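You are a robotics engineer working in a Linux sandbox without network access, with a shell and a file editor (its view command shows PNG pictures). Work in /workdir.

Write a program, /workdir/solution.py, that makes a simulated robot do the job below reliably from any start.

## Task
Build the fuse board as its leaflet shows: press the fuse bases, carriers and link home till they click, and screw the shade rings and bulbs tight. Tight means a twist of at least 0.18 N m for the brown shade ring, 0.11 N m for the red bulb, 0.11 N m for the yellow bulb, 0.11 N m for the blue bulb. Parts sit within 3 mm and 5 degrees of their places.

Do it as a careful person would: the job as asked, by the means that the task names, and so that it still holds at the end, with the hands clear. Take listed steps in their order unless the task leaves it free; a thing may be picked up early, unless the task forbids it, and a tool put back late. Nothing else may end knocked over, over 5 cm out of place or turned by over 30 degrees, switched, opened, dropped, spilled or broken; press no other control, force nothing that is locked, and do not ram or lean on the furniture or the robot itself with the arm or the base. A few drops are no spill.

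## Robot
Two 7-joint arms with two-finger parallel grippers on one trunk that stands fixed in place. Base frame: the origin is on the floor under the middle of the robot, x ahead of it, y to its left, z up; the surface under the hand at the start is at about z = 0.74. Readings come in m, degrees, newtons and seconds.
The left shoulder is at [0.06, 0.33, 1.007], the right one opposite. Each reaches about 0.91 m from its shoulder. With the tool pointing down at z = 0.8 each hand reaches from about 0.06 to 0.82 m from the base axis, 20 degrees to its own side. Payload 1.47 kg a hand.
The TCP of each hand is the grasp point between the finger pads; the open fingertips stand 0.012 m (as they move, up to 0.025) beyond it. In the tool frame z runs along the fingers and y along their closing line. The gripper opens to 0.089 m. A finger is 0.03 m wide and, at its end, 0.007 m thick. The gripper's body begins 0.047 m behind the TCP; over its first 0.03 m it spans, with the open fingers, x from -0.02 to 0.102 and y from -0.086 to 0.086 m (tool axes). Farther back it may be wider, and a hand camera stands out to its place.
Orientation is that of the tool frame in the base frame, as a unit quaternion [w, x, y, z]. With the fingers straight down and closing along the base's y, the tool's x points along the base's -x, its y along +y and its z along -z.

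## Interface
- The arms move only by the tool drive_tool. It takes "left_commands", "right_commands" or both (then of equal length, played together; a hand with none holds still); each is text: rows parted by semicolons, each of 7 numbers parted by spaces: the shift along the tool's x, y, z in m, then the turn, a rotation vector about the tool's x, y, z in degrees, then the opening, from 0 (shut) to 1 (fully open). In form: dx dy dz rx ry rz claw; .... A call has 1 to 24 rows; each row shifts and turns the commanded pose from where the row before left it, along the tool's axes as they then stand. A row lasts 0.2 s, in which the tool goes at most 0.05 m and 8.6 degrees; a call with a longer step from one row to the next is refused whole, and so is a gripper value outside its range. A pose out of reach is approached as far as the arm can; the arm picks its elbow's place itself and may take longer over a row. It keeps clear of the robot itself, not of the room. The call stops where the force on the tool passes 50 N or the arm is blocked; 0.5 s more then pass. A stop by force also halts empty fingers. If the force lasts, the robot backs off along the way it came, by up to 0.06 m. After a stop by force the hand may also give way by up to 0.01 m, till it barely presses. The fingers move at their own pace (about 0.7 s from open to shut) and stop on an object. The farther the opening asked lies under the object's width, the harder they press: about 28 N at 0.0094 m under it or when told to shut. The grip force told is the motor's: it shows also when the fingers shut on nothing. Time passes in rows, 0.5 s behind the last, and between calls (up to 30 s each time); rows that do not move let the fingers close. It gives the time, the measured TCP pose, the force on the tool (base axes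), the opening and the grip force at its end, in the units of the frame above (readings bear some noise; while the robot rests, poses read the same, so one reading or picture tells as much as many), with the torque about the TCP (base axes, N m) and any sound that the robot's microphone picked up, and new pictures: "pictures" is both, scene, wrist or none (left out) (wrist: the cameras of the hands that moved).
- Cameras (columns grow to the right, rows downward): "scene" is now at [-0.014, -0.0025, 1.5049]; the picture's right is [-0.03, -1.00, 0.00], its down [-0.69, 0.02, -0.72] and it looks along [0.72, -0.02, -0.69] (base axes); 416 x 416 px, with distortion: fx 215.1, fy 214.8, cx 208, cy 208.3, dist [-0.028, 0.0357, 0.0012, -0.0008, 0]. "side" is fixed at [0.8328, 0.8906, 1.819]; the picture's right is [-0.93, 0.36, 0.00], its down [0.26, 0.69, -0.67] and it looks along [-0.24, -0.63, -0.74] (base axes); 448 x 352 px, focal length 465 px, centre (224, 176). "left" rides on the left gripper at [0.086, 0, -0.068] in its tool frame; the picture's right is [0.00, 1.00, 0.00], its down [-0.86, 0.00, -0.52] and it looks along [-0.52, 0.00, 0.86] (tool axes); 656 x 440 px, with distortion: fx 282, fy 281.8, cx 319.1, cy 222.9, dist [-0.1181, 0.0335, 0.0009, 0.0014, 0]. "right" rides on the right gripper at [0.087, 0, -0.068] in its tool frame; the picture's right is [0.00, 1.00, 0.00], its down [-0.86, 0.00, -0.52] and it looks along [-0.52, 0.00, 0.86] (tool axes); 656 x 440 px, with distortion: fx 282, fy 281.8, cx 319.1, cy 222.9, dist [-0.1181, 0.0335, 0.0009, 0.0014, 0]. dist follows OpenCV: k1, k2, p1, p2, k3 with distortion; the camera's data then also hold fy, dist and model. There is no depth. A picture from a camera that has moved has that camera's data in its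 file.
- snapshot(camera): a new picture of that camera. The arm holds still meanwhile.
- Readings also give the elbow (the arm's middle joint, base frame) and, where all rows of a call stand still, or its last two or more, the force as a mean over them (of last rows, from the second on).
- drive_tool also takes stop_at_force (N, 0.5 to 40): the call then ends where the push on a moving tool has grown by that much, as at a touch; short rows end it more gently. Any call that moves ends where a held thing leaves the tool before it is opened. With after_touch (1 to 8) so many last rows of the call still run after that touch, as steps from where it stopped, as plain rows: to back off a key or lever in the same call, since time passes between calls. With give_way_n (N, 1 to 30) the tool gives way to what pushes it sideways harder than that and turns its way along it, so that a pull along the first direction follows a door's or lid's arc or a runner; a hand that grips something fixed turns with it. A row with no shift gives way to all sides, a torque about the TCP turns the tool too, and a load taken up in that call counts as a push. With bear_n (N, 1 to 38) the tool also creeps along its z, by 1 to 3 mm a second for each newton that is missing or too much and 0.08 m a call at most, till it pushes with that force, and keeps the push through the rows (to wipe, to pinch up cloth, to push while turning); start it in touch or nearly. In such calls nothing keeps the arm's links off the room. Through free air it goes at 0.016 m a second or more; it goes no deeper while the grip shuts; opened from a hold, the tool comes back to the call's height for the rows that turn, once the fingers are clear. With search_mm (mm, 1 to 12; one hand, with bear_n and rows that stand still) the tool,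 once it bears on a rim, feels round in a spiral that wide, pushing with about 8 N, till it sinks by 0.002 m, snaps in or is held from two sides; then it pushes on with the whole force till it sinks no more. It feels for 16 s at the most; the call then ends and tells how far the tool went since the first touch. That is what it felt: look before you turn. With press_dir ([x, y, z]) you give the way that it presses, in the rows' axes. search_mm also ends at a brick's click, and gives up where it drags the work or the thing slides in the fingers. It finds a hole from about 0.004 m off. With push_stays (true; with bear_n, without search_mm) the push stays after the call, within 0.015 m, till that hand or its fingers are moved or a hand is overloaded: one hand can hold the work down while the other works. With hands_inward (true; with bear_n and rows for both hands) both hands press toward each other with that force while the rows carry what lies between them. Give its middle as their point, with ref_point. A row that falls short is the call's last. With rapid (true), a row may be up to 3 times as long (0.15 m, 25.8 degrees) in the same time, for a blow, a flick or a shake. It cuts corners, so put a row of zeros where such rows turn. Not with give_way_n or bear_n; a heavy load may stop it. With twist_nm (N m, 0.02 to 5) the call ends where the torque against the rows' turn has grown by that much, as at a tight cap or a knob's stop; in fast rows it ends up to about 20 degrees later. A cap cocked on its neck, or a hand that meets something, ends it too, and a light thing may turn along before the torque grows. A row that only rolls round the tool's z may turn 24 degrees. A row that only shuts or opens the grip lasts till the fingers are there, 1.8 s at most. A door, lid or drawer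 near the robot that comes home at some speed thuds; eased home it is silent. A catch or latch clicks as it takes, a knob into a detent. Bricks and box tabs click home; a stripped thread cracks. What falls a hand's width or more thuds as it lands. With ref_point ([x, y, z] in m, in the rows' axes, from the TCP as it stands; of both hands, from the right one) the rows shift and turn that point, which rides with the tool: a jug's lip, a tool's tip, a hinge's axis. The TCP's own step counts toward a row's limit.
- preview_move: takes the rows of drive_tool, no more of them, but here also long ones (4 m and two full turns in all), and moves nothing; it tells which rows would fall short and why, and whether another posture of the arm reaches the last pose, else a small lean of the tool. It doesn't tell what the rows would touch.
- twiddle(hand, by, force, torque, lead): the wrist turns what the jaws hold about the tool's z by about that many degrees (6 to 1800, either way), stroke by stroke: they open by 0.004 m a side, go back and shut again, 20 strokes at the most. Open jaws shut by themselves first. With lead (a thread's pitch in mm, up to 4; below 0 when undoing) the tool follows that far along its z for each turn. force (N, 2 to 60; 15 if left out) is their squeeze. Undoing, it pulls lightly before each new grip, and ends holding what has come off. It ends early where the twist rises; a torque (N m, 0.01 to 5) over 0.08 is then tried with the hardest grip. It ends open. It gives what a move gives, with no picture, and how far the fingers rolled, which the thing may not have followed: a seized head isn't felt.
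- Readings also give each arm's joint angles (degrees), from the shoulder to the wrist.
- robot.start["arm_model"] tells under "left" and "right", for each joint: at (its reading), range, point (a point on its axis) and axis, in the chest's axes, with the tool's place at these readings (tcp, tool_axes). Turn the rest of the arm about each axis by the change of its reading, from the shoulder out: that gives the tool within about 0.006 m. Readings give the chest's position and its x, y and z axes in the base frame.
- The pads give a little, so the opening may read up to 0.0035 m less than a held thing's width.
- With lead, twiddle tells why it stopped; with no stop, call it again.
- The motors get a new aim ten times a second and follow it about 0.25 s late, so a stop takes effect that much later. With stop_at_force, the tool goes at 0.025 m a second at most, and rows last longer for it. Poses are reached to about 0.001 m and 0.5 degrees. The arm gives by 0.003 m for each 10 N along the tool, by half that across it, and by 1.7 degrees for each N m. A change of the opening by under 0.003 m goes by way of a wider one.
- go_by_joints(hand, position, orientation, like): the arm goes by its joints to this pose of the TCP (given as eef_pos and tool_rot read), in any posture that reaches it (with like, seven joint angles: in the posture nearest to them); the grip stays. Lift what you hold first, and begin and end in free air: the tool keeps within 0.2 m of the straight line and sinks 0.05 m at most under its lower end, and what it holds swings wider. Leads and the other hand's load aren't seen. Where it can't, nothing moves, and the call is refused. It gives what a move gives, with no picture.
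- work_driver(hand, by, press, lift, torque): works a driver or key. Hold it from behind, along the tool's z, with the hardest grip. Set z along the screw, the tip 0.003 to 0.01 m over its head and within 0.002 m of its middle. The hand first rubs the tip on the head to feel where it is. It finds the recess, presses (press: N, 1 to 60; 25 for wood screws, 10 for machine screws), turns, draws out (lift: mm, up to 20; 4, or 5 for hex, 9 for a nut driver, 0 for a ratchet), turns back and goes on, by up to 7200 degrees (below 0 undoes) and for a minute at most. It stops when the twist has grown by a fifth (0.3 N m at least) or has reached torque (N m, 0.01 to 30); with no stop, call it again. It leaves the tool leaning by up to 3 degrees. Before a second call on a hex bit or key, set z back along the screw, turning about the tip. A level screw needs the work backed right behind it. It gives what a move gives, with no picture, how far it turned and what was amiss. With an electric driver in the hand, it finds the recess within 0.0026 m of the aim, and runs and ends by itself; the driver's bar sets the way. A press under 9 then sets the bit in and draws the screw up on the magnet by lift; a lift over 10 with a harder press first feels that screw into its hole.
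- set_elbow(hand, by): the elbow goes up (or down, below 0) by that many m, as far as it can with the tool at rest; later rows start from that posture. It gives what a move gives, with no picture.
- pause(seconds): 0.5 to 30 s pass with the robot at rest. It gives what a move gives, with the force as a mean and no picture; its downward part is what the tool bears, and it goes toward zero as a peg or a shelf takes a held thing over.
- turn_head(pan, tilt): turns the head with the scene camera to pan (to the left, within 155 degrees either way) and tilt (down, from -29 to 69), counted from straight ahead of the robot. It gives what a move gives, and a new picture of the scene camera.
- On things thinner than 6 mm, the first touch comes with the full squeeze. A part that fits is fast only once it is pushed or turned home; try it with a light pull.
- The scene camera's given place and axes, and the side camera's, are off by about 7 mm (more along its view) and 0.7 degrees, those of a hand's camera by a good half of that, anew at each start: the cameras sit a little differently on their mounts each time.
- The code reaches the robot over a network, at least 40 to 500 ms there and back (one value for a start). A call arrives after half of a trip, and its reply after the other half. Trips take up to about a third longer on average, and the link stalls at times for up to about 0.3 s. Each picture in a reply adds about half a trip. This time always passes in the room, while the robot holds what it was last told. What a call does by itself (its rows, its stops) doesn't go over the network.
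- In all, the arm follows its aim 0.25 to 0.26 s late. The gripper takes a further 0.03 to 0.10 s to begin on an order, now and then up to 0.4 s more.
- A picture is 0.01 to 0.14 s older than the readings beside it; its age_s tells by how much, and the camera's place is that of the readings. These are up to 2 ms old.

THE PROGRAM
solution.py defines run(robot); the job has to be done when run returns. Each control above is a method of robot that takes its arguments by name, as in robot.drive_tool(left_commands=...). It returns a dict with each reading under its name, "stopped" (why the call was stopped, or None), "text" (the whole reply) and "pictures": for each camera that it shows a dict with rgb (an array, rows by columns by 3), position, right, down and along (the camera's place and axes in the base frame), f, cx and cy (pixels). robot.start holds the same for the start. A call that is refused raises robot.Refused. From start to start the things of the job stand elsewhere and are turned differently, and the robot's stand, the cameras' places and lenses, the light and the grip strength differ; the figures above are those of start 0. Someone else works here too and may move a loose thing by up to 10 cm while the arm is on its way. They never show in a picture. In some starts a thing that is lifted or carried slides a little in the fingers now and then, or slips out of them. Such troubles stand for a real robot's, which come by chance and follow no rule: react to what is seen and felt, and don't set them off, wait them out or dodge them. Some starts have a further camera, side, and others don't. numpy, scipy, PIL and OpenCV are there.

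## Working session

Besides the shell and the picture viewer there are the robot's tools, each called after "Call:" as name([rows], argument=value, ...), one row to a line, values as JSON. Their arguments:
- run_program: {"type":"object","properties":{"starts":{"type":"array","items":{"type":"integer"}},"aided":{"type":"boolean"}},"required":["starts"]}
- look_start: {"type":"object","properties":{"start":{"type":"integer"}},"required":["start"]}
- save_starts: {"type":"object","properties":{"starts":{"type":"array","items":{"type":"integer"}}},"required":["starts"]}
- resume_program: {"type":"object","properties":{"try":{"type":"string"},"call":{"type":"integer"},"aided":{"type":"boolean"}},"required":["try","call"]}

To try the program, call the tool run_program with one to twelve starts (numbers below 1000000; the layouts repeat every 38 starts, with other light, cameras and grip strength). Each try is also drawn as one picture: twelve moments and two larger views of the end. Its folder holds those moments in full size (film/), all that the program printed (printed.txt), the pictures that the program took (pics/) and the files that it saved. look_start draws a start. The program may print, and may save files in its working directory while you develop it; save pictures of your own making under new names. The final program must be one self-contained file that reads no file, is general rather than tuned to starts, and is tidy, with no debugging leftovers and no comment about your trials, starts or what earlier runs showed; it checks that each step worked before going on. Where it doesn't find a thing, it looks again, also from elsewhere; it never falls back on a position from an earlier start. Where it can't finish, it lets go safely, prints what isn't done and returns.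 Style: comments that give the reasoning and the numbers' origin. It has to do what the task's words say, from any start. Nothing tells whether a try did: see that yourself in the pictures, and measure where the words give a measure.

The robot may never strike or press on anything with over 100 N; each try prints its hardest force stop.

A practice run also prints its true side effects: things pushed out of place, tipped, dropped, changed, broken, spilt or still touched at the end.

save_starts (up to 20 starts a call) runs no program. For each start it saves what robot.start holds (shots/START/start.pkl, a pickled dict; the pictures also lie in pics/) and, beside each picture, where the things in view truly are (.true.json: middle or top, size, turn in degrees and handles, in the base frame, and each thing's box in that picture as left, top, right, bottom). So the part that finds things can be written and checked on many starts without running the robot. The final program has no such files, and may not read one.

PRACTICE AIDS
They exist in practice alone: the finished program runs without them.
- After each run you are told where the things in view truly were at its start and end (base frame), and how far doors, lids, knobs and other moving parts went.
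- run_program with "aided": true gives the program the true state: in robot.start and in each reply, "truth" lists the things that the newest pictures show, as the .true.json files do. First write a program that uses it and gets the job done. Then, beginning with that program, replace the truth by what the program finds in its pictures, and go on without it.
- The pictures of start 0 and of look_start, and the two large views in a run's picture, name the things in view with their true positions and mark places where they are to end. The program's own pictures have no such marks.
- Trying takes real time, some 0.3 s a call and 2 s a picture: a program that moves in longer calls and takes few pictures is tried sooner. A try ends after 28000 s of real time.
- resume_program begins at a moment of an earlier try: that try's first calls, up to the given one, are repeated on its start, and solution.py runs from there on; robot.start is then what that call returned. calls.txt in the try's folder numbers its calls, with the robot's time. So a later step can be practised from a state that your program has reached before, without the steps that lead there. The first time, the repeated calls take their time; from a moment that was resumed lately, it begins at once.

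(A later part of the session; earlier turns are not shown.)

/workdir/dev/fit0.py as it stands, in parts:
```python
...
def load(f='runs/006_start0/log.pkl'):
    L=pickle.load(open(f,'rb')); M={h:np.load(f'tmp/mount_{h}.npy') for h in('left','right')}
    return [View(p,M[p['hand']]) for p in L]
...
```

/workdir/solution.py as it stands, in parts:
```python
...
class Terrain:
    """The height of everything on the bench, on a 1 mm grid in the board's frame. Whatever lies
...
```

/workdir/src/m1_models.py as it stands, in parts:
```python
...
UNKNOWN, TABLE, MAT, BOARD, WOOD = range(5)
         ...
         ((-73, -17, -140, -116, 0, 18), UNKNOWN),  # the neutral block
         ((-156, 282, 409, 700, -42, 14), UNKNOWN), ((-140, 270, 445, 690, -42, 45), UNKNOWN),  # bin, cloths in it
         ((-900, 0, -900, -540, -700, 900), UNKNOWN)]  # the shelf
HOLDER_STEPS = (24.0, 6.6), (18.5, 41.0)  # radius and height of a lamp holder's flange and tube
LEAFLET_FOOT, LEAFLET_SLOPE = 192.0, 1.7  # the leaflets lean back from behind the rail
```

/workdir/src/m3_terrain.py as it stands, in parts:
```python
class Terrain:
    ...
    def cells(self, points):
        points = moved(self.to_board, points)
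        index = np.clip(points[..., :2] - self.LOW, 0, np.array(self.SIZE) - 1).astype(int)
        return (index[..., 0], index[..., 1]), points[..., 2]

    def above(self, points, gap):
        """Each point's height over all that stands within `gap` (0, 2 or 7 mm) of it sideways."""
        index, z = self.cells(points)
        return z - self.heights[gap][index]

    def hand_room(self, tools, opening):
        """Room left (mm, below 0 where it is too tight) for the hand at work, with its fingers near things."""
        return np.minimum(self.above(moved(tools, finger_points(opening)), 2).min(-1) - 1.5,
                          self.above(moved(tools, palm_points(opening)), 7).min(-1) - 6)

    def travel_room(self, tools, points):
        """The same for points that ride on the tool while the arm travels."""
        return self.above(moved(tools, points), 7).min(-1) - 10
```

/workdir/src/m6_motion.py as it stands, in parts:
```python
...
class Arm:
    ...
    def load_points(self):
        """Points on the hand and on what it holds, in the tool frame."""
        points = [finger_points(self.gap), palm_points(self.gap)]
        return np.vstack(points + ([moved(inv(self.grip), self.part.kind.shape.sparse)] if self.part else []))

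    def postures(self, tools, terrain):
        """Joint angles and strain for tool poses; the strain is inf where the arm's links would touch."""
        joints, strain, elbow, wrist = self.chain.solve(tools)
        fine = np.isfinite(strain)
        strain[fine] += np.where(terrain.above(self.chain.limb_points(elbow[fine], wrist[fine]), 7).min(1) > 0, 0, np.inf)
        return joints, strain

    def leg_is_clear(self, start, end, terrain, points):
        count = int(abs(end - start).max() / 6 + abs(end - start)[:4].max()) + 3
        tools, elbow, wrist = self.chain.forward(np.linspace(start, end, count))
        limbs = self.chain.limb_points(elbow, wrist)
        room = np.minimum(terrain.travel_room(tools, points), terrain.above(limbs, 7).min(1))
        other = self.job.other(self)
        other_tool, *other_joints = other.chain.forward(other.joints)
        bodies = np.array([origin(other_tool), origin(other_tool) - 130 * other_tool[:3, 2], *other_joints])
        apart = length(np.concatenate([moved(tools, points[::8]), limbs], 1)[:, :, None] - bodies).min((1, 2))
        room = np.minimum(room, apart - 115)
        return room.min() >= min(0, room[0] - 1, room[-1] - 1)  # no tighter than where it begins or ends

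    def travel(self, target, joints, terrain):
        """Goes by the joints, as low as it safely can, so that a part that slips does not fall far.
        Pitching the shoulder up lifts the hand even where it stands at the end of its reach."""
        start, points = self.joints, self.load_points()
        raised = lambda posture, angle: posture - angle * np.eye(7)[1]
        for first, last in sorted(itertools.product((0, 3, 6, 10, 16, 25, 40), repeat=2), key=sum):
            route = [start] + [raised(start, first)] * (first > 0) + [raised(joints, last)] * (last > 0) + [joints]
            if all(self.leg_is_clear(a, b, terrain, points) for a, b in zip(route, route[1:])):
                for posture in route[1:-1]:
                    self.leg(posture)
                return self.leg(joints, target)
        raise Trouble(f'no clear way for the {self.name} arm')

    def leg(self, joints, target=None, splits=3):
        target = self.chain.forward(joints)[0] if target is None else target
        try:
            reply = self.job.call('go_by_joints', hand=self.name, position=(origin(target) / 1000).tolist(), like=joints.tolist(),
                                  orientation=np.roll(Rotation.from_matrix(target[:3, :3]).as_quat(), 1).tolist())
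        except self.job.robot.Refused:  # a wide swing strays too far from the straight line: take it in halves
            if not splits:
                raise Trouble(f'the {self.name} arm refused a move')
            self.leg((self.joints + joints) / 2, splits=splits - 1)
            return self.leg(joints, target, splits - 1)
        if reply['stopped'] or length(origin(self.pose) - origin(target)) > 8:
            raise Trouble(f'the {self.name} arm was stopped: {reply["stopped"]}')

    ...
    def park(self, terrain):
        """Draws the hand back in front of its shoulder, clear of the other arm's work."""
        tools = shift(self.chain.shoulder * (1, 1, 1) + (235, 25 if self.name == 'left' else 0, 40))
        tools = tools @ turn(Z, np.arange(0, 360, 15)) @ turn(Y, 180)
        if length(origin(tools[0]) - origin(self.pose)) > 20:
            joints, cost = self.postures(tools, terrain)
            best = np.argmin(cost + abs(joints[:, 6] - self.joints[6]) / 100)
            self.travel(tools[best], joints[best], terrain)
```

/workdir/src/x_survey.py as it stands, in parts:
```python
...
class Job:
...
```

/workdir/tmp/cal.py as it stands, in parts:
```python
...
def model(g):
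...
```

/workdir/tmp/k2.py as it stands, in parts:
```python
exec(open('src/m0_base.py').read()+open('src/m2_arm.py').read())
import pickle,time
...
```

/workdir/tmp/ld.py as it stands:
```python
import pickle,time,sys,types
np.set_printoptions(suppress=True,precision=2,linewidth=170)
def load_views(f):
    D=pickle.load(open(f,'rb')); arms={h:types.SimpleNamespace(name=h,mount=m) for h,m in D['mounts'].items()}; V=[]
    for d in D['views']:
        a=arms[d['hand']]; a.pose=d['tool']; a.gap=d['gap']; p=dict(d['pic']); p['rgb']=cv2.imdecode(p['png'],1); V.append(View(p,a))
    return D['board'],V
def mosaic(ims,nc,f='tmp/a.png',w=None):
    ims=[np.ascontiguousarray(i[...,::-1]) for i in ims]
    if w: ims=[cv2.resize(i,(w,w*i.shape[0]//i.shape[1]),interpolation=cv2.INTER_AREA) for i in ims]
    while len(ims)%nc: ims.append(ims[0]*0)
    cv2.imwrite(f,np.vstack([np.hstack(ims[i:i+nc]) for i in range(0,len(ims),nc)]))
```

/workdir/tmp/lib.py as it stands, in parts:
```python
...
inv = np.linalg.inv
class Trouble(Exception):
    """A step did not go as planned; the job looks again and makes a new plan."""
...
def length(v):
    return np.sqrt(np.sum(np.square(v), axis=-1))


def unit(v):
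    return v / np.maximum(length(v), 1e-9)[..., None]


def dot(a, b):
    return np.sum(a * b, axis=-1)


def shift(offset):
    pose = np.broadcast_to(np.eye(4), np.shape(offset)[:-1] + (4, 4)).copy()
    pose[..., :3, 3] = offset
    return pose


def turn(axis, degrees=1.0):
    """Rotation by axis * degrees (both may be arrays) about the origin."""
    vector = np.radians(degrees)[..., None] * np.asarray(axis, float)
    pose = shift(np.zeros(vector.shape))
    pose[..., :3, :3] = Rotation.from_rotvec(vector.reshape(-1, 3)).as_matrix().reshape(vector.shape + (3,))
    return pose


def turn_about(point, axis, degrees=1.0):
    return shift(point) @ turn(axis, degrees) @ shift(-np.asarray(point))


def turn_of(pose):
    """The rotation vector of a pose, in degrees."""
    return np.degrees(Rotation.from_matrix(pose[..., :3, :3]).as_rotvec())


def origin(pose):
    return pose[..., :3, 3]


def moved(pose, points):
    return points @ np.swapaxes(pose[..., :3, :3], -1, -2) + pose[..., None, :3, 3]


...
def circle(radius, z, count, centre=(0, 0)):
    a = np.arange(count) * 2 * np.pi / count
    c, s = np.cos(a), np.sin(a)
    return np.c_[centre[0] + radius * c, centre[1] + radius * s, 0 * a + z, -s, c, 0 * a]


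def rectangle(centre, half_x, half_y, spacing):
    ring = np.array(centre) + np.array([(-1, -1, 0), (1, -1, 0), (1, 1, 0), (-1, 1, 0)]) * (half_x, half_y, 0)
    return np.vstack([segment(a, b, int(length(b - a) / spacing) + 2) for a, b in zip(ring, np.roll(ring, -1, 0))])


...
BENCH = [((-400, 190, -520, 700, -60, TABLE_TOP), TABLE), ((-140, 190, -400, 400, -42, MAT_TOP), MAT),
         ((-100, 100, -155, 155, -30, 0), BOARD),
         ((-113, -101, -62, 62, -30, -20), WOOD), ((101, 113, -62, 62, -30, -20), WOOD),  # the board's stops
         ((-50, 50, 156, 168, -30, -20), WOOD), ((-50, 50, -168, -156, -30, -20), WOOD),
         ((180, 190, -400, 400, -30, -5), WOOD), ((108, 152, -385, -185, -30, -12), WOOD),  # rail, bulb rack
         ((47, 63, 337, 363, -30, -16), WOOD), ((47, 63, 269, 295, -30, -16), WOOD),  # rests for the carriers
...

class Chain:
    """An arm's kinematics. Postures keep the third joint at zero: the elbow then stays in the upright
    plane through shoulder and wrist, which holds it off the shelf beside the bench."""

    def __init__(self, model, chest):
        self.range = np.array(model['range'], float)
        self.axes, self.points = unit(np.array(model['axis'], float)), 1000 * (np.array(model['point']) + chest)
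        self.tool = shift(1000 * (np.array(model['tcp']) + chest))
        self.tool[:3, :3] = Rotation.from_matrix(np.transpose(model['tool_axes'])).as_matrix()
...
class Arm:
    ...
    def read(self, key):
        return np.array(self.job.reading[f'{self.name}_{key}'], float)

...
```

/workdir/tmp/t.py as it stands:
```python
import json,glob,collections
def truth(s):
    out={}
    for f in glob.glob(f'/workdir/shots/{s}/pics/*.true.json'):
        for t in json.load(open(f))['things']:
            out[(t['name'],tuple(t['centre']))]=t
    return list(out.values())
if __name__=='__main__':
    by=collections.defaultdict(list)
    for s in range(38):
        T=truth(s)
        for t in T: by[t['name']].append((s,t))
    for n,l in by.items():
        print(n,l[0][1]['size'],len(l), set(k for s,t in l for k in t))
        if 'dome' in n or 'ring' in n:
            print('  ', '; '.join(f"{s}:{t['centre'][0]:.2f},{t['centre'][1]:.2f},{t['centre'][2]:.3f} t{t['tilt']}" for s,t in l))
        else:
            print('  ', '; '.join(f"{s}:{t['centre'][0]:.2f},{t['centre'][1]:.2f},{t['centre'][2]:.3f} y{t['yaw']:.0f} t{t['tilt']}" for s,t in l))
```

View /workdir/tmp/a.png

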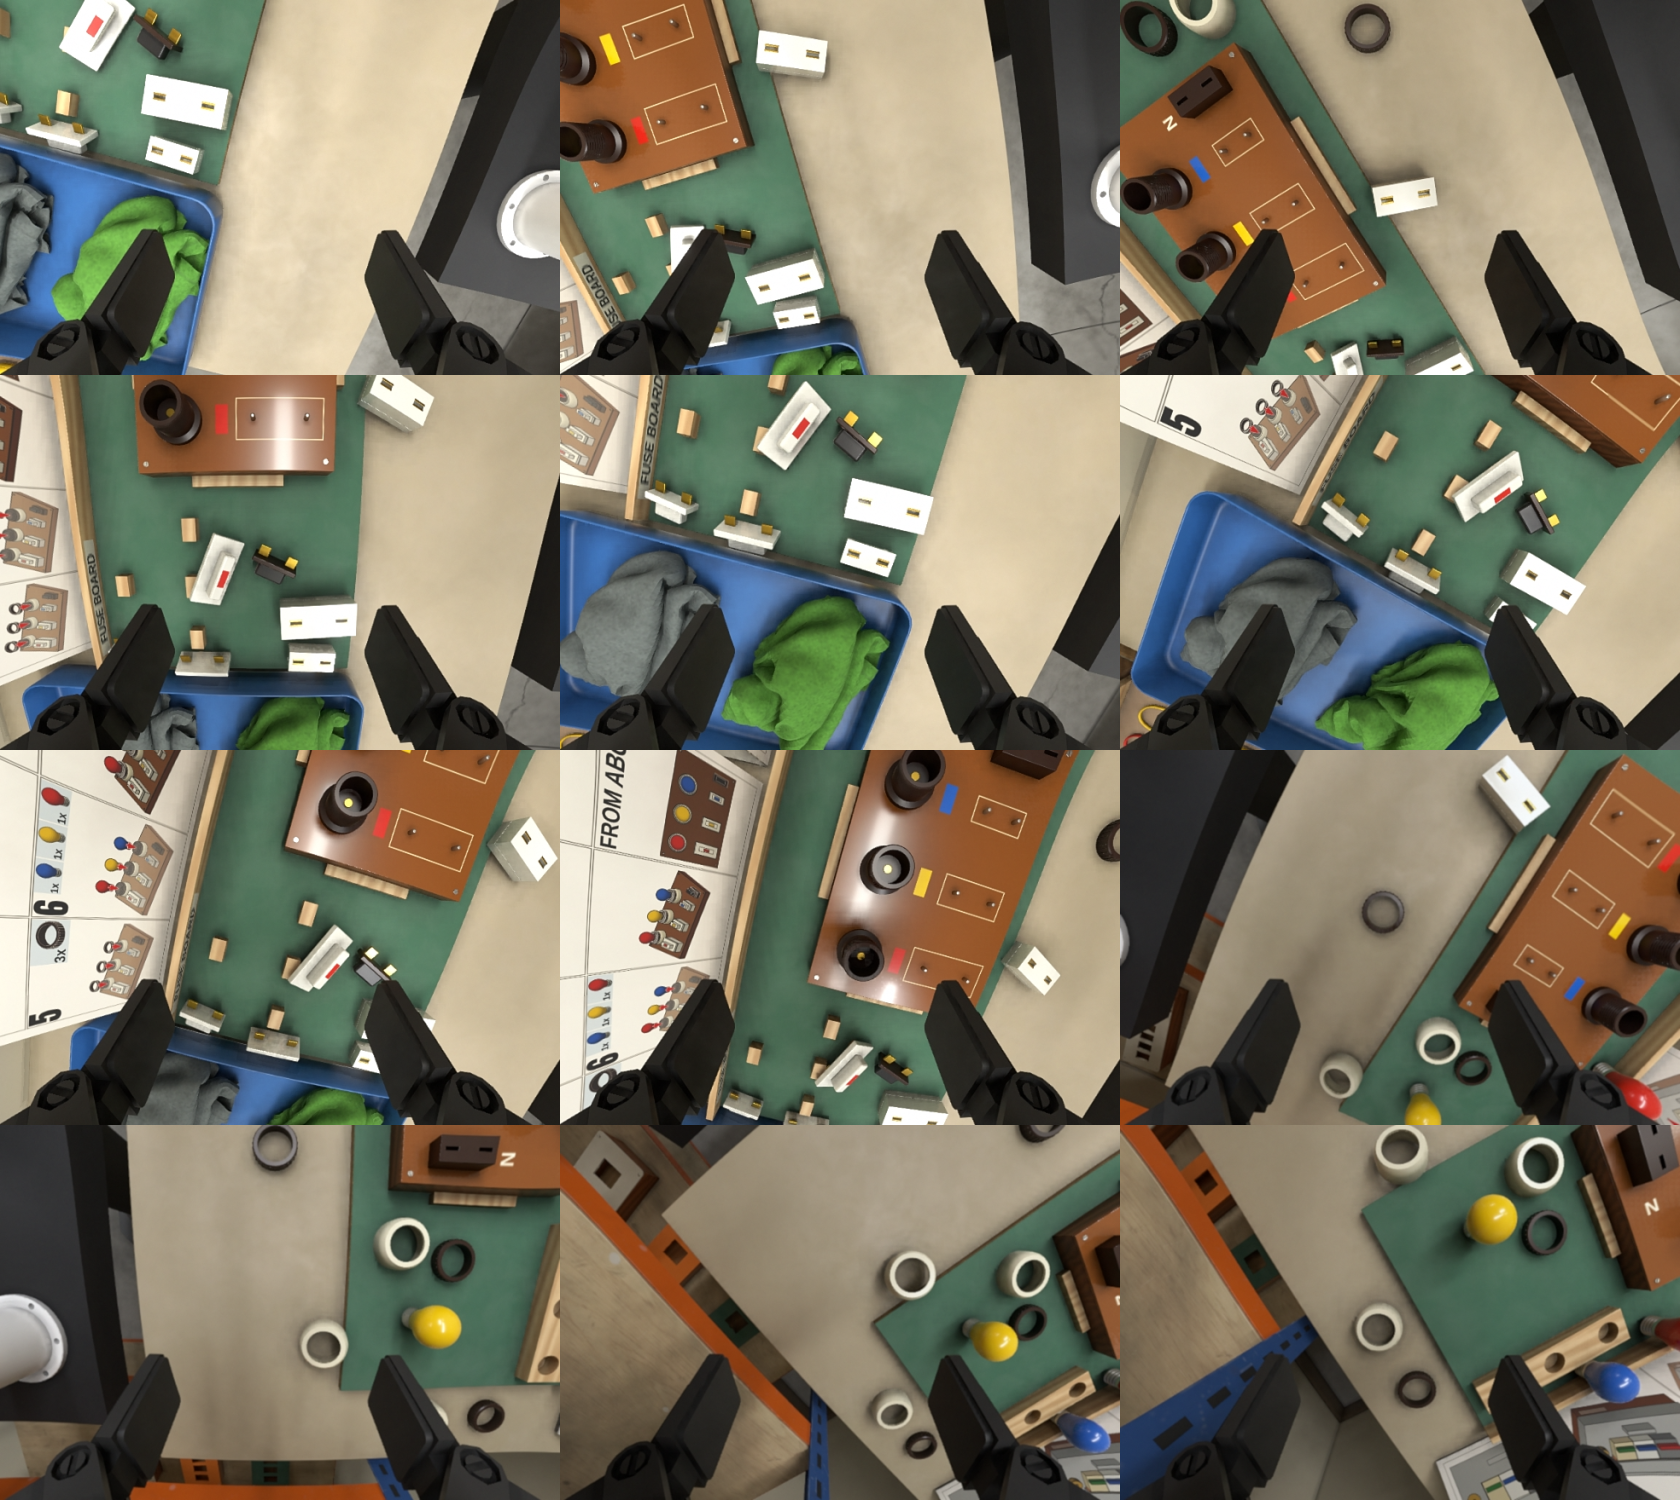

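```bash
cd /workdir; cat > tmp/a2.py <<'E'
import sys; sys.path.insert(0,'tmp')
from t import truth
import numpy as np
import matplotlib
E
python3 -c "import matplotlib" 2>&1; cat > tmp/a2.py <<'E'
import sys; sys.path.insert(0,'tmp')
from t import truth
import numpy as np, cv2, pickle
T=truth(0)
for t in T: print(t)
B=pickle.load(open('tmp/board_rough.pkl','rb')); print(type(B), B[0] if not isinstance(B,dict) else list(B.items())[:2])
E
python3 tmp/a2.py | cut -c1-330; ls runs/012_start0 runs/012_start0/pics | head -30
```

```text
Traceback (most recent call last):
  File "<string>", line 1, in <module>
    import matplotlib
ModuleNotFoundError: No module named 'matplotlib'
{'name': 'cream lamp dome', 'centre': [0.548, -0.21, 0.764], 'size': [0.057, 0.057, 0.024], 'yaw': 90.0, 'tilt': 0, 'foot_top_z': [0.752, 0.776], 'box': [34, 204, 78, 241]}
{'name': 'cream lamp dome', 'centre': [0.62, -0.446, 0.752], 'size': [0.057, 0.057, 0.024], 'yaw': 136.0, 'tilt': 0, 'foot_top_z': [0.74, 0.764]}
{'name': 'cream lamp dome', 'centre': [0.466, -0.328, 0.758], 'size': [0.057, 0.057, 0.024], 'yaw': -65.0, 'tilt': 13, 'foot_top_z': [0.738, 0.778], 'box': [-17, 168, -11, 191]}
{'name': 'large fuse base', 'centre': [0.542, 0.322, 0.767], 'size': [0.04, 0.086, 0.03], 'yaw': -87.0, 'tilt': 0, 'foot_top_z': [0.752, 0.782], 'box': [373, 192, 409, 253]}
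{'name': 'large fuse carrier', 'centre': [0.657, 0.268, 0.768], 'size': [0.038, 0.082, 0.038], 'yaw': 157.0, 'tilt': 33, 'foot_top_z': [0.742, 0.795], 'box': [321, 263, 373, 299]}
{'name': 'brown shade ring', 'centre': [0.407, -0.103, 0.746], 'size': [0.05, 0.05, 0.013], 'yaw': -6.0, 'tilt': 0, 'foot_top_z': [0.74, 0.753], 'box': [67, 111, 110, 150]}
{'name': 'red bulb', 'centre': [0.792, -0.141, 0.789], 'size': [0.044, 0.044, 0.073], 'yaw': 171.0, 'tilt': 0, 'foot_top_z': [0.752, 0.825]}
{'name': 'medium fuse base', 'centre': [0.464, 0.079, 0.76], 'size': [0.033, 0.07, 0.026], 'yaw': -111.0, 'tilt': 10, 'foot_top_z': [0.74, 0.78], 'box': [196, 141, 238, 200]}
{'name': 'medium fuse carrier', 'centre': [0.681, 0.39, 0.766], 'size': [0.031, 0.066, 0.038], 'yaw': 91.0, 'tilt': 115, 'foot_top_z': [0.744, 0.789], 'box': [405, 272, 429, 311]}
{'name': 'brown shade ring', 'centre': [0.719, -0.447, 0.746], 'size': [0.05, 0.05, 0.013], 'yaw': -38.0, 'tilt': 0, 'foot_top_z': [0.74, 0.753], 'box': [-17, 280, 14, 300]}
{'name': 'yellow bulb', 'centre': [0.573, -0.295, 0.789], 'size': [0.044, 0.044, 0.073], 'yaw': 54.0, 'tilt': 0, 'foot_top_z': [0.752, 0.825], 'box': [-17, 228, 29, 265]}
{'name': 'small fuse base', 'centre': [0.546, 0.38, 0.763], 'size': [0.027, 0.056, 0.022], 'yaw': 87.0, 'tilt': 0, 'foot_top_z': [0.752, 0.774], 'box': [412, 204, 442, 244]}
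{'name': 'small fuse carrier', 'centre': [0.777, 0.377, 0.764], 'size': [0.025, 0.052, 0.038], 'yaw': -100.0, 'tilt': 107, 'foot_top_z': [0.747, 0.782], 'box': [388, 312, 412, 339]}
{'name': 'brown shade ring', 'centre': [0.617, -0.226, 0.758], 'size': [0.05, 0.05, 0.013], 'yaw': -89.0, 'tilt': 0, 'foot_top_z': [0.752, 0.765], 'box': [52, 242, 85, 268]}
{'name': 'blue bulb', 'centre': [0.798, -0.241, 0.789], 'size': [0.044, 0.044, 0.073], 'yaw': 164.0, 'tilt': 0, 'foot_top_z': [0.752, 0.825], 'box': [74, 322, 109, 355]}
{'name': 'black neutral link', 'centre': [0.593, 0.261, 0.763], 'size': [0.022, 0.052, 0.036], 'yaw': 65.0, 'tilt': 104, 'foot_top_z': [0.748, 0.778], 'box': [330, 232, 361, 265]}
<class 'dict'> [(0, (np.float64(0.612), np.float64(0.0040000000000000036))), (1, (np.float64(0.58), np.float64(0.0)))]
runs/012_start0:
calls.txt
film
film.png
pics
printed.txt
solution.py
survey.pkl

runs/012_start0/pics:
000_left.json
000_left.png
000_right.json
000_right.png
000_scene.json
000_scene.png
000_side.json
000_side.png
005_left.json
005_left.png
009_left.json
009_left.png
012_left.json
012_left.png
016_left.json
016_left.png
020_left.json
020_left.png
023_left.json
023_left.png
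```

```bash
cd /workdir; cat > tmp/a2.py <<'E'
import sys; sys.path.insert(0,'tmp')
from t import truth
import numpy as np, cv2, pickle
exec(open('tmp/lib.py').read())
B=pickle.load(open('tmp/board_rough.pkl','rb'))
im=np.full((700,1200,3),255,np.uint8)
P=lambda x,y:(int(650-y),int(300-x))
for box,_ in BENCH: cv2.rectangle(im,P(box[0],box[2]),P(box[1],box[3]),(180,180,180),1)
col={'base':(255,0,0),'carrier':(0,150,0),'link':(0,0,0),'dome':(0,200,200),'ring':(0,60,120),'bulb':(0,0,255)}
A=[]
for s in range(38):
    for t in truth(s):
        x,y=1000*(np.array(t['centre'][:2])-B[s]); A.append((x,y,t['centre'][2]*1000-782))
        cv2.circle(im,P(x,y),4 if t['tilt']<60 else 7,col[t['name'].split()[-1]],-1 if t['tilt']<5 else 1)
A=np.array(A); print(A.min(0),A.max(0),len(A))
cv2.imwrite('tmp/a.png',im)
print(np.array([B[s] for s in range(38)]).T.round(3))
E
python3 tmp/a2.py
```

```text
[-301. -497.  -36.] [205. 394.  10.] 608
[[ 0.612  0.58   0.584  0.676  0.596  0.636  0.612  0.576  0.58   0.568
   0.576  0.58   0.596  0.568  0.576  0.636  0.58   0.576  0.58   0.628
   0.568  0.632  0.584  0.568  0.576  0.58   0.576  0.632  0.596  0.564
   0.672  0.588  0.64   0.628  0.588  0.688  0.588  0.564]
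 [ 0.004  0.     0.004 -0.004  0.016  0.008  0.044  0.012  0.032 -0.024
   0.048 -0.008  0.008  0.016  0.    -0.044 -0.004  0.06   0.076  0.048
   0.     0.048 -0.048  0.008  0.064  0.     0.    -0.036  0.016  0.004
   0.06  -0.052  0.052  0.092  0.008 -0.096  0.008  0.008]]
```

View /workdir/tmp/a.png

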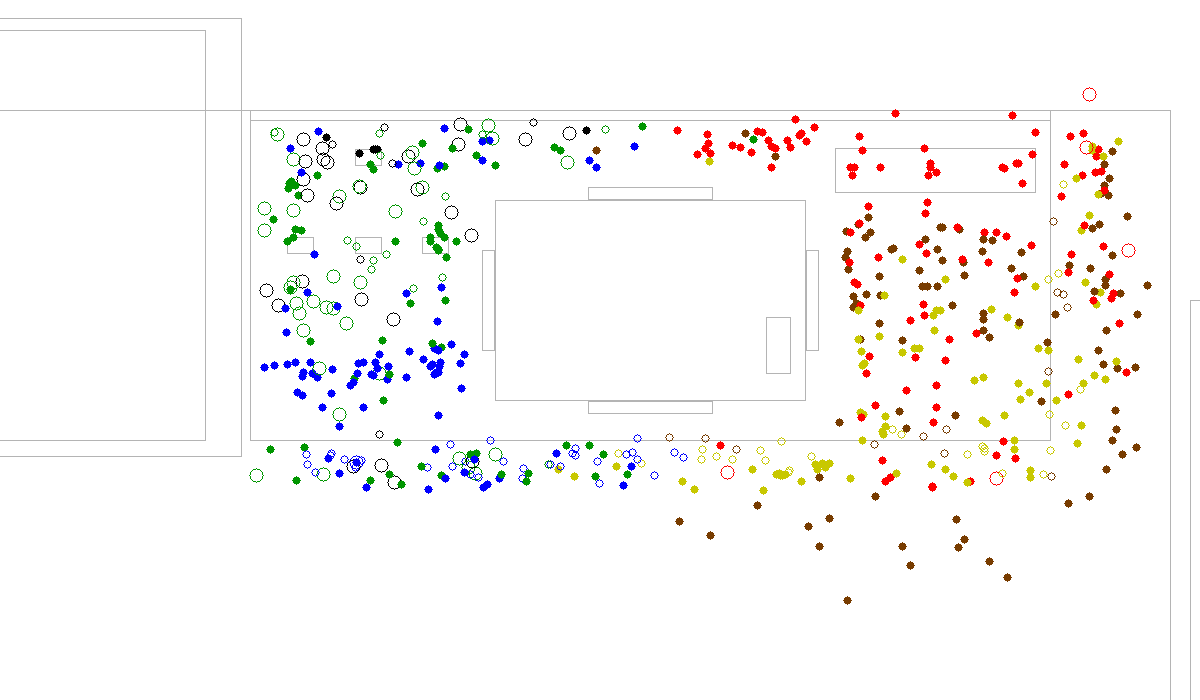

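```bash
cd /workdir; python3 - <<'E'
import re
s=open('src/m2_arm.py').read()
a=s.index('class Chain:')
s=s[:a]+'''SWIVEL = 28.0  # keeps the elbow's housing off the shelf, which may stand 120 mm beside the shoulder
# Balls that cover an arm's housings with all joints at zero: link, ahead, outward, up (from the shoulder), radius.
HOUSINGS = [(2, 26, 10, 150, 65), (2, 52, 0, 293, 65), (2, 52, 62, 293, 58), (3, -25, 0, 420, 58),
            (4, -25, 45, 550, 55), (4, -25, 45, 635, 55), (5, -101, 0, 635, 55)]


class Chain:
    """An arm's kinematics. The seventh freedom is fixed by swinging the elbow inward by SWIVEL."""

    def __init__(self, model, chest):
        self.range = np.array(model['range'], float)
        self.axes, self.points = unit(np.array(model['axis'], float)), 1000 * (np.array(model['point']) + chest)
        self.tool = shift(1000 * (np.array(model['tcp']) + chest))
        self.tool[:3, :3] = Rotation.from_matrix(np.transpose(model['tool_axes'])).as_matrix()
        links = self.links(-np.array(model['at']))  # from here on everything refers to all joints at zero
        self.axes = np.array([link[:3, :3] @ axis for link, axis in zip(links, self.axes)])
        self.points = np.array([moved(link, point[None])[0] for link, point in zip(links, self.points)])
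        self.tool = links[6] @ self.tool
        self.shoulder, elbow, wrist = self.points[[0, 3, 4]]
        self.upper, self.fore = elbow - self.shoulder, wrist - elbow
        self.wrist_out, _, self.wrist_down = abs(origin(self.tool) - wrist)
        self.outward = np.sign(self.shoulder[1])

    def links(self, joints):
        poses = [np.eye(4)]
        for i in range(7):
            poses.append(poses[-1] @ turn_about(self.points[i], self.axes[i], joints[..., i]))
        return poses[1:]

    def forward(self, joints):
        """The tool's pose and the middles of the housings."""
        links = self.links(joints)
        middles = [moved(links[i], self.shoulder + [(x, y * self.outward, z)]) for i, x, y, z, _ in HOUSINGS]
        return links[6] @ self.tool, np.concatenate(middles, -2)

    def solve(self, tools):
        """Joint angles for an array of tool poses, and a strain that is inf where they are out of reach."""
        def roll_axis(link, direction):  # a link's roll axis misses the elbow, so it is askew to the link
            return unit(link[2] * direction - link[0] * np.cross(side, direction))

        z, swivel = tools[:, :3, 2], np.radians(-self.outward * SWIVEL)
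        flange = origin(tools) - self.wrist_down * z
        upper, fore = length(self.upper), length(self.fore)
        wrist = flange - self.wrist_out * unit((flange - self.shoulder) * (1, 1, 0))
        for _ in range(14):  # the wrist sits off the tool's axis, on the side that the forearm decides
            span = length(wrist - self.shoulder)
            out = (wrist - self.shoulder) / span[:, None]
            side = unit(np.cross(Z, out))
            side = np.cos(swivel) * side - np.sin(swivel) * np.cross(out, side)
            bend = np.arccos(np.clip((upper ** 2 + span ** 2 - fore ** 2) / (2 * upper * span), -1, 1))[:, None]
            elbow = self.shoulder + upper * (np.cos(bend) * out + np.sin(bend) * np.cross(out, side))
            hinge = np.cross(roll_axis(self.fore, wrist - elbow), z)
            spread = length(hinge)
            hinge = unit(hinge) * np.where(dot(hinge, side) < 0, -1, 1)[:, None]
            miss = flange - self.wrist_out * np.cross(z, hinge) - wrist
            wrist = wrist + 0.8 * miss
        raised = roll_axis(self.upper, elbow - self.shoulder)
        joints, rotation = np.zeros((len(tools), 7)), np.eye(3)
        for i, (start, end) in enumerate(((Y, np.cross(Z, raised)), (Z, raised), (Y, side), (self.fore, wrist - elbow),
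                                          (Y, hinge), (self.tool[:3, 2], z), (self.tool[:3, 0], tools[:, :3, 0]))):
            axis, start = rotation @ self.axes[i], rotation @ start
            joints[:, i] = np.degrees(np.arctan2(dot(np.cross(start, end), axis), dot(start, end)))
            rotation = rotation @ turn(self.axes[i], joints[:, i])[:, :3, :3]
        # The model is good to 6 mm, and a stretched arm or a straight wrist follows lines badly.
        spare = upper + fore - span
        room = np.minimum(joints - self.range[:, 0], self.range[:, 1] - joints).min(1)
        fine = (length(miss) < 1) & (spare > 9) & (span > 230) & (spread > 0.3) & (room > 8) & (abs(joints[:, 4]) < 95)
        strain = np.maximum(1 - spare / 35, 0) + np.maximum(1 - spread / 0.5, 0) + np.maximum(1 - room / 30, 0)
        return joints, np.where(fine, strain, np.inf)
'''
open('src/m2_arm.py','w').write(s)

s=open('src/m1_models.py').read()
s=s.replace(''',  # bin, cloths in it
         ((-900, 0, -900, -540, -700, 900), UNKNOWN)]  # the shelf
''',''']  # bin, cloths in it
SHELF_END, SHELF_FACE = -15.0, -540.0  # a tall shelf fills the corner short of this x and y
''')
open('src/m1_models.py','w').write(s)

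s=open('src/m3_terrain.py').read()
s=s.replace('''        index, z = self.cells(points)
        return z - self.heights[gap][index]
''','''        index, z = self.cells(points)
        return np.minimum(z - self.heights[gap][index], self.off_shelf(points) - gap)

    def off_shelf(self, points):
        return (moved(self.to_board, points)[..., :2] - (SHELF_END, SHELF_FACE)).max(-1)

    def arm_room(self, housings):
        """Room left for the arm's housings, which are high up, so that only shelf and leaflets matter."""
        radii = np.array(HOUSINGS)[:, 4]
        return np.minimum(self.off_shelf(housings) - radii, self.above(housings, 7) - 2 * radii).min(-1)
''')
open('src/m3_terrain.py','w').write(s)

s=open('src/m6_motion.py').read()
a=s.index('    def postures('); b=s.index('    def leg(self')
s=s[:a]+'''    def postures(self, tools, terrain):
        """Joint angles and strain for tool poses; the strain is inf where the arm's links would touch."""
        joints, strain = self.chain.solve(tools)
        fine = np.isfinite(strain)
        strain[fine] += np.where(terrain.arm_room(self.chain.forward(joints[fine])[1]) > 0, 0, np.inf)
        return joints, strain

    def leg_is_clear(self, start, end, terrain, points):
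        count = int(abs(end - start).max() / 6 + abs(end - start)[:4].max()) + 3
        tools, housings = self.chain.forward(np.linspace(start, end, count))
        other = self.job.other(self)
        other_tool, bodies = other.chain.forward(other.joints)
        bodies = np.vstack([bodies, moved(other_tool, np.outer((0, -90, -180), Z))])
        apart = length(np.concatenate([moved(tools, points[::8]), housings], 1)[:, :, None] - bodies).min((1, 2))
        rooms = np.array([terrain.travel_room(tools, points), terrain.arm_room(housings), apart - 125])
        return np.all(rooms.min(1) >= np.minimum(rooms[:, [0, -1]].min(1) - 1, 0))  # or no tighter than at its ends

    def travel(self, target, joints, terrain):
        """Goes by the joints, as low as it safely can, so that a part that slips does not fall far.
        Pitching the whole arm up about the shoulder lifts the hand even at the end of its reach."""
        def lifts(tool):
            axis = unit(np.cross(origin(tool) - self.chain.shoulder, Z))
            postures, strain = self.postures(turn_about(self.chain.shoulder, axis, angles) @ tool, terrain)
            return [(0, [])] + [(angles[i], [postures[i]]) for i in np.flatnonzero(np.isfinite(strain))]

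        angles, points = np.array([1, 3, 6, 10, 16, 25, 40]), self.load_points()
        ways = sorted(itertools.product(lifts(self.pose), lifts(target)), key=lambda way: way[0][0] + way[1][0])
        for (_, first), (_, last) in ways:
            route = [self.joints, *first, *last, joints]
            if all(self.leg_is_clear(a, b, terrain, points) for a, b in zip(route, route[1:])):
                for posture in route[1:-1]:
                    self.leg(posture)
                return self.leg(joints, target)
        raise Trouble(f'no clear way for the {self.name} arm')

'''+s[b:]
open('src/m6_motion.py','w').write(s)
E
cat > mk.sh <<'E'
#!/bin/bash
# usage: mk.sh main-part   -> tmp/lib.py (modules) and solution.py (modules + main part)
cd /workdir; cat src/m*.py > tmp/lib.py; cat tmp/lib.py $@ > solution.py
E
chmod +x mk.sh; ./mk.sh src/x_survey.py
cat > tmp/a3.py <<'E'
exec(open('tmp/lib.py').read()); exec(open('tmp/ld.py').read())
S=pickle.load(open('shots/0/start.pkl','rb'))
rng=np.random.default_rng(0)
for h in ('left','right'):
    c=Chain(S['arm_model'][h],np.array(S['chest position']))
    n=20000
    T=shift(c.shoulder+np.c_[rng.uniform(150,750,n),rng.uniform(-400,400,n),rng.uniform(-260,60,n)])@turn(rng.normal(0,15,(n,3))*(1,1,0))@turn(Z,rng.uniform(0,360,n))@turn(Y,180)
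    t=time.time(); q,st=c.solve(T); t=time.time()-t; ok=np.isfinite(st)
    F,hs=c.forward(q[ok]); print(h,ok.mean(),t/n*1e6,length(origin(F)-origin(T[ok])).max(),length(turn_of(inv(F)@T[ok])).max()); print(q[ok].min(0),q[ok].max(0))
    for d in (235,400,550,650,700):
        T=shift(c.shoulder+(d,0,-200 if d>300 else 40))@turn(Z,180)@turn(Y,180); q,st=c.solve(T[None]); print(d,q,st,c.forward(q)[1][0,:,1].round())
E
python3 tmp/a3.py
```

```text
left 0.67165 4.5006632804870605 0.08215247539074581 0.018195305859358427
[-166.92   21.91 -166.89   42.11  -89.99  -84.71 -166.99] [166.95  74.1  -29.13 162.41  89.89 143.02 166.95]
235 [[ 152.46   52.4  -162.9   142.36   13.47   88.82  -17.2 ]] [0.6] [285. 223. 281. 244. 325. 350. 330.]
400 [[ 82.85  28.05 -81.5  140.28  42.32  43.68 -30.91]] [0.] [269. 193. 248. 215. 299. 330. 330.]
550 [[ 42.8   38.25 -49.   106.85  36.39  51.96 -23.74]] [0.] [281. 217. 272. 231. 314. 341. 330.]
650 [[ 24.47  51.64 -36.64  76.55  31.96  62.13 -16.58]] [0.] [299. 252. 307. 254. 330. 351. 330.]
700 [[ 14.83  62.9  -31.73  52.47  29.65  71.16 -11.33]] [0.39] [315. 285. 339. 275. 343. 359. 330.]
right 0.67265 4.217970371246338 0.1665927648793978 0.01742147223460086
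[-166.96   21.96 -166.98   42.16  -89.49  -77.77 -167.  ] [167.    76.43 -28.77 162.44  89.71 136.19 166.99]
235 [[ 152.46   52.4  -162.9   142.36   13.46   88.81  -17.19]] [0.6] [-284. -223. -281. -244. -325. -350. -330.]
400 [[ 82.86  28.05 -81.5  140.28  42.31  43.68 -30.9 ]] [0.] [-269. -193. -248. -214. -299. -329. -330.]
550 [[ 42.8   38.25 -49.01 106.86  36.38  51.95 -23.74]] [0.] [-281. -217. -272. -231. -313. -340. -330.]
650 [[ 24.47  51.63 -36.64  76.57  31.95  62.12 -16.58]] [0.] [-299. -252. -307. -254. -330. -351. -330.]
700 [[ 14.83  62.89 -31.73  52.51  29.65  71.14 -11.33]] [0.39] [-315. -284. -339. -275. -343. -359. -330.]
```

```bash
cd /workdir; python3 - <<'E'
s=open('src/m6_motion.py').read()
s=s.replace("tools = shift(self.chain.shoulder * (1, 1, 1) + (235, 25 if self.name == 'left' else 0, 40))","tools = shift(self.chain.shoulder + (320, 0, 70))")
open('src/m6_motion.py','w').write(s)
E
./mk.sh src/x_survey.py
cat > tmp/fake.py <<'E'
class Fake:
    """kinematic stand-in for the robot"""
    class Refused(Exception): pass
    def __init__(s,n):
        s.start=pickle.load(open(f'shots/{n}/start.pkl','rb')); s.r=dict(s.start); s.r['stopped']=None; s.log=[]
        s.ch={h:Chain(s.start['arm_model'][h],np.array(s.start['chest position'])) for h in ('left','right')}
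    def go_by_joints(s,hand,position,orientation,like):
        q0=np.array(s.r[hand+'_joint angles']); T,H=s.ch[hand].forward(np.linspace(q0,like,20)); s.log.append((hand,q0,np.array(like),origin(T),H))
        s.r=dict(s.r); s.r[hand+'_joint angles']=like; s.r[hand+'_eef_pos']=position; s.r[hand+'_tool_rot']=orientation; return s.r
    def pause(s,seconds): return s.r
    def snapshot(s,camera): return s.start if False else dict(pictures=s.start['pictures'])
E
cat > tmp/a3.py <<'E'
exec(open('solution.py').read()); exec(open('tmp/ld.py').read()); exec(open('tmp/fake.py').read())
B=pickle.load(open('tmp/board_rough.pkl','rb'))
for n in range(38):
    r=Fake(n); job=Job(r); job.board=shift((B[n][0]*1000,B[n][1]*1000,782)); ter=Terrain(job.board,[]); out=[]
    for arm in job.arms[::-1]:
        k=len(r.log)
        try: arm.park(ter); P=np.vstack([l[3] for l in r.log[k:]]); out.append(f'{len(r.log)-k} legs zmin {P[:,2].min():.0f} shelf {min(ter.arm_room(l[4]).min() for l in r.log[k:]):.0f} from {ter.arm_room(r.log[k][4])[0]:.0f}')
        except Trouble as e: out.append(str(e))
    print(n,out)
E
python3 tmp/a3.py
```

```text
0 ['1 legs zmin 904 shelf -85 from -85', '1 legs zmin 906 shelf 262 from 284']
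1 ['1 legs zmin 919 shelf -114 from -114', '1 legs zmin 935 shelf 274 from 288']
2 ['1 legs zmin 911 shelf -77 from -77', '1 legs zmin 929 shelf 274 from 281']
3 ['1 legs zmin 914 shelf -53 from -53', '1 legs zmin 917 shelf 274 from 288']
4 ['1 legs zmin 924 shelf -92 from -92', '1 legs zmin 911 shelf 269 from 286']
5 ['1 legs zmin 946 shelf -56 from -56', '1 legs zmin 918 shelf 274 from 288']
6 ['1 legs zmin 925 shelf -96 from -96', '1 legs zmin 896 shelf 259 from 288']
7 ['1 legs zmin 923 shelf -41 from -41', '1 legs zmin 928 shelf 274 from 288']
8 ['1 legs zmin 921 shelf -105 from -105', '1 legs zmin 925 shelf 266 from 281']
9 ['2 legs zmin 793 shelf -82 from -82', '1 legs zmin 925 shelf 274 from 286']
10 ['1 legs zmin 929 shelf -91 from -91', '1 legs zmin 895 shelf 250 from 283']
11 ['1 legs zmin 920 shelf -65 from -65', '1 legs zmin 915 shelf 274 from 287']
12 ['1 legs zmin 942 shelf -64 from -64', '1 legs zmin 907 shelf 261 from 283']
13 ['1 legs zmin 933 shelf -87 from -87', '1 legs zmin 894 shelf 247 from 281']
14 ['1 legs zmin 929 shelf -69 from -69', '1 legs zmin 909 shelf 272 from 276']
15 ['1 legs zmin 922 shelf 7 from 7', '1 legs zmin 898 shelf 259 from 287']
16 ['1 legs zmin 915 shelf -87 from -87', '1 legs zmin 918 shelf 274 from 288']
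17 ['1 legs zmin 921 shelf -101 from -101', '1 legs zmin 945 shelf 274 from 284']
18 ['1 legs zmin 907 shelf -23 from -23', '1 legs zmin 917 shelf 225 from 235']
19 ['1 legs zmin 916 shelf -12 from -12', '1 legs zmin 920 shelf 271 from 277']
20 ['1 legs zmin 922 shelf -38 from -38', '1 legs zmin 916 shelf 274 from 288']
21 ['1 legs zmin 904 shelf -134 from -134', '1 legs zmin 900 shelf 261 from 288']
22 ['1 legs zmin 904 shelf -69 from -69', '1 legs zmin 925 shelf 274 from 285']
23 ['1 legs zmin 910 shelf -2 from -2', '1 legs zmin 924 shelf 272 from 274']
24 ['1 legs zmin 911 shelf -112 from -112', '1 legs zmin 899 shelf 256 from 285']
25 ['1 legs zmin 914 shelf -68 from -68', '1 legs zmin 905 shelf 262 from 285']
26 ['1 legs zmin 933 shelf -17 from -17', '1 legs zmin 915 shelf 267 from 281']
27 ['no clear way for the right arm', '1 legs zmin 891 shelf 257 from 289']
28 ['1 legs zmin 917 shelf -71 from -71', '1 legs zmin 927 shelf 273 from 285']
29 ['1 legs zmin 937 shelf -38 from -38', '1 legs zmin 905 shelf 265 from 287']
30 ['1 legs zmin 925 shelf -43 from -43', '1 legs zmin 916 shelf 261 from 261']
31 ['1 legs zmin 933 shelf -72 from -72', '1 legs zmin 934 shelf 274 from 284']
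32 ['1 legs zmin 921 shelf -40 from -40', '1 legs zmin 893 shelf 247 from 283']
33 ['1 legs zmin 935 shelf -134 from -134', '1 legs zmin 938 shelf 266 from 266']
34 ['1 legs zmin 937 shelf -25 from -25', '1 legs zmin 924 shelf 267 from 267']
35 ['1 legs zmin 905 shelf -27 from -27', '1 legs zmin 918 shelf 274 from 289']
36 ['1 legs zmin 920 shelf -108 from -108', '1 legs zmin 924 shelf 273 from 288']
37 ['1 legs zmin 918 shelf -88 from -88', '1 legs zmin 910 shelf 273 from 288']
```

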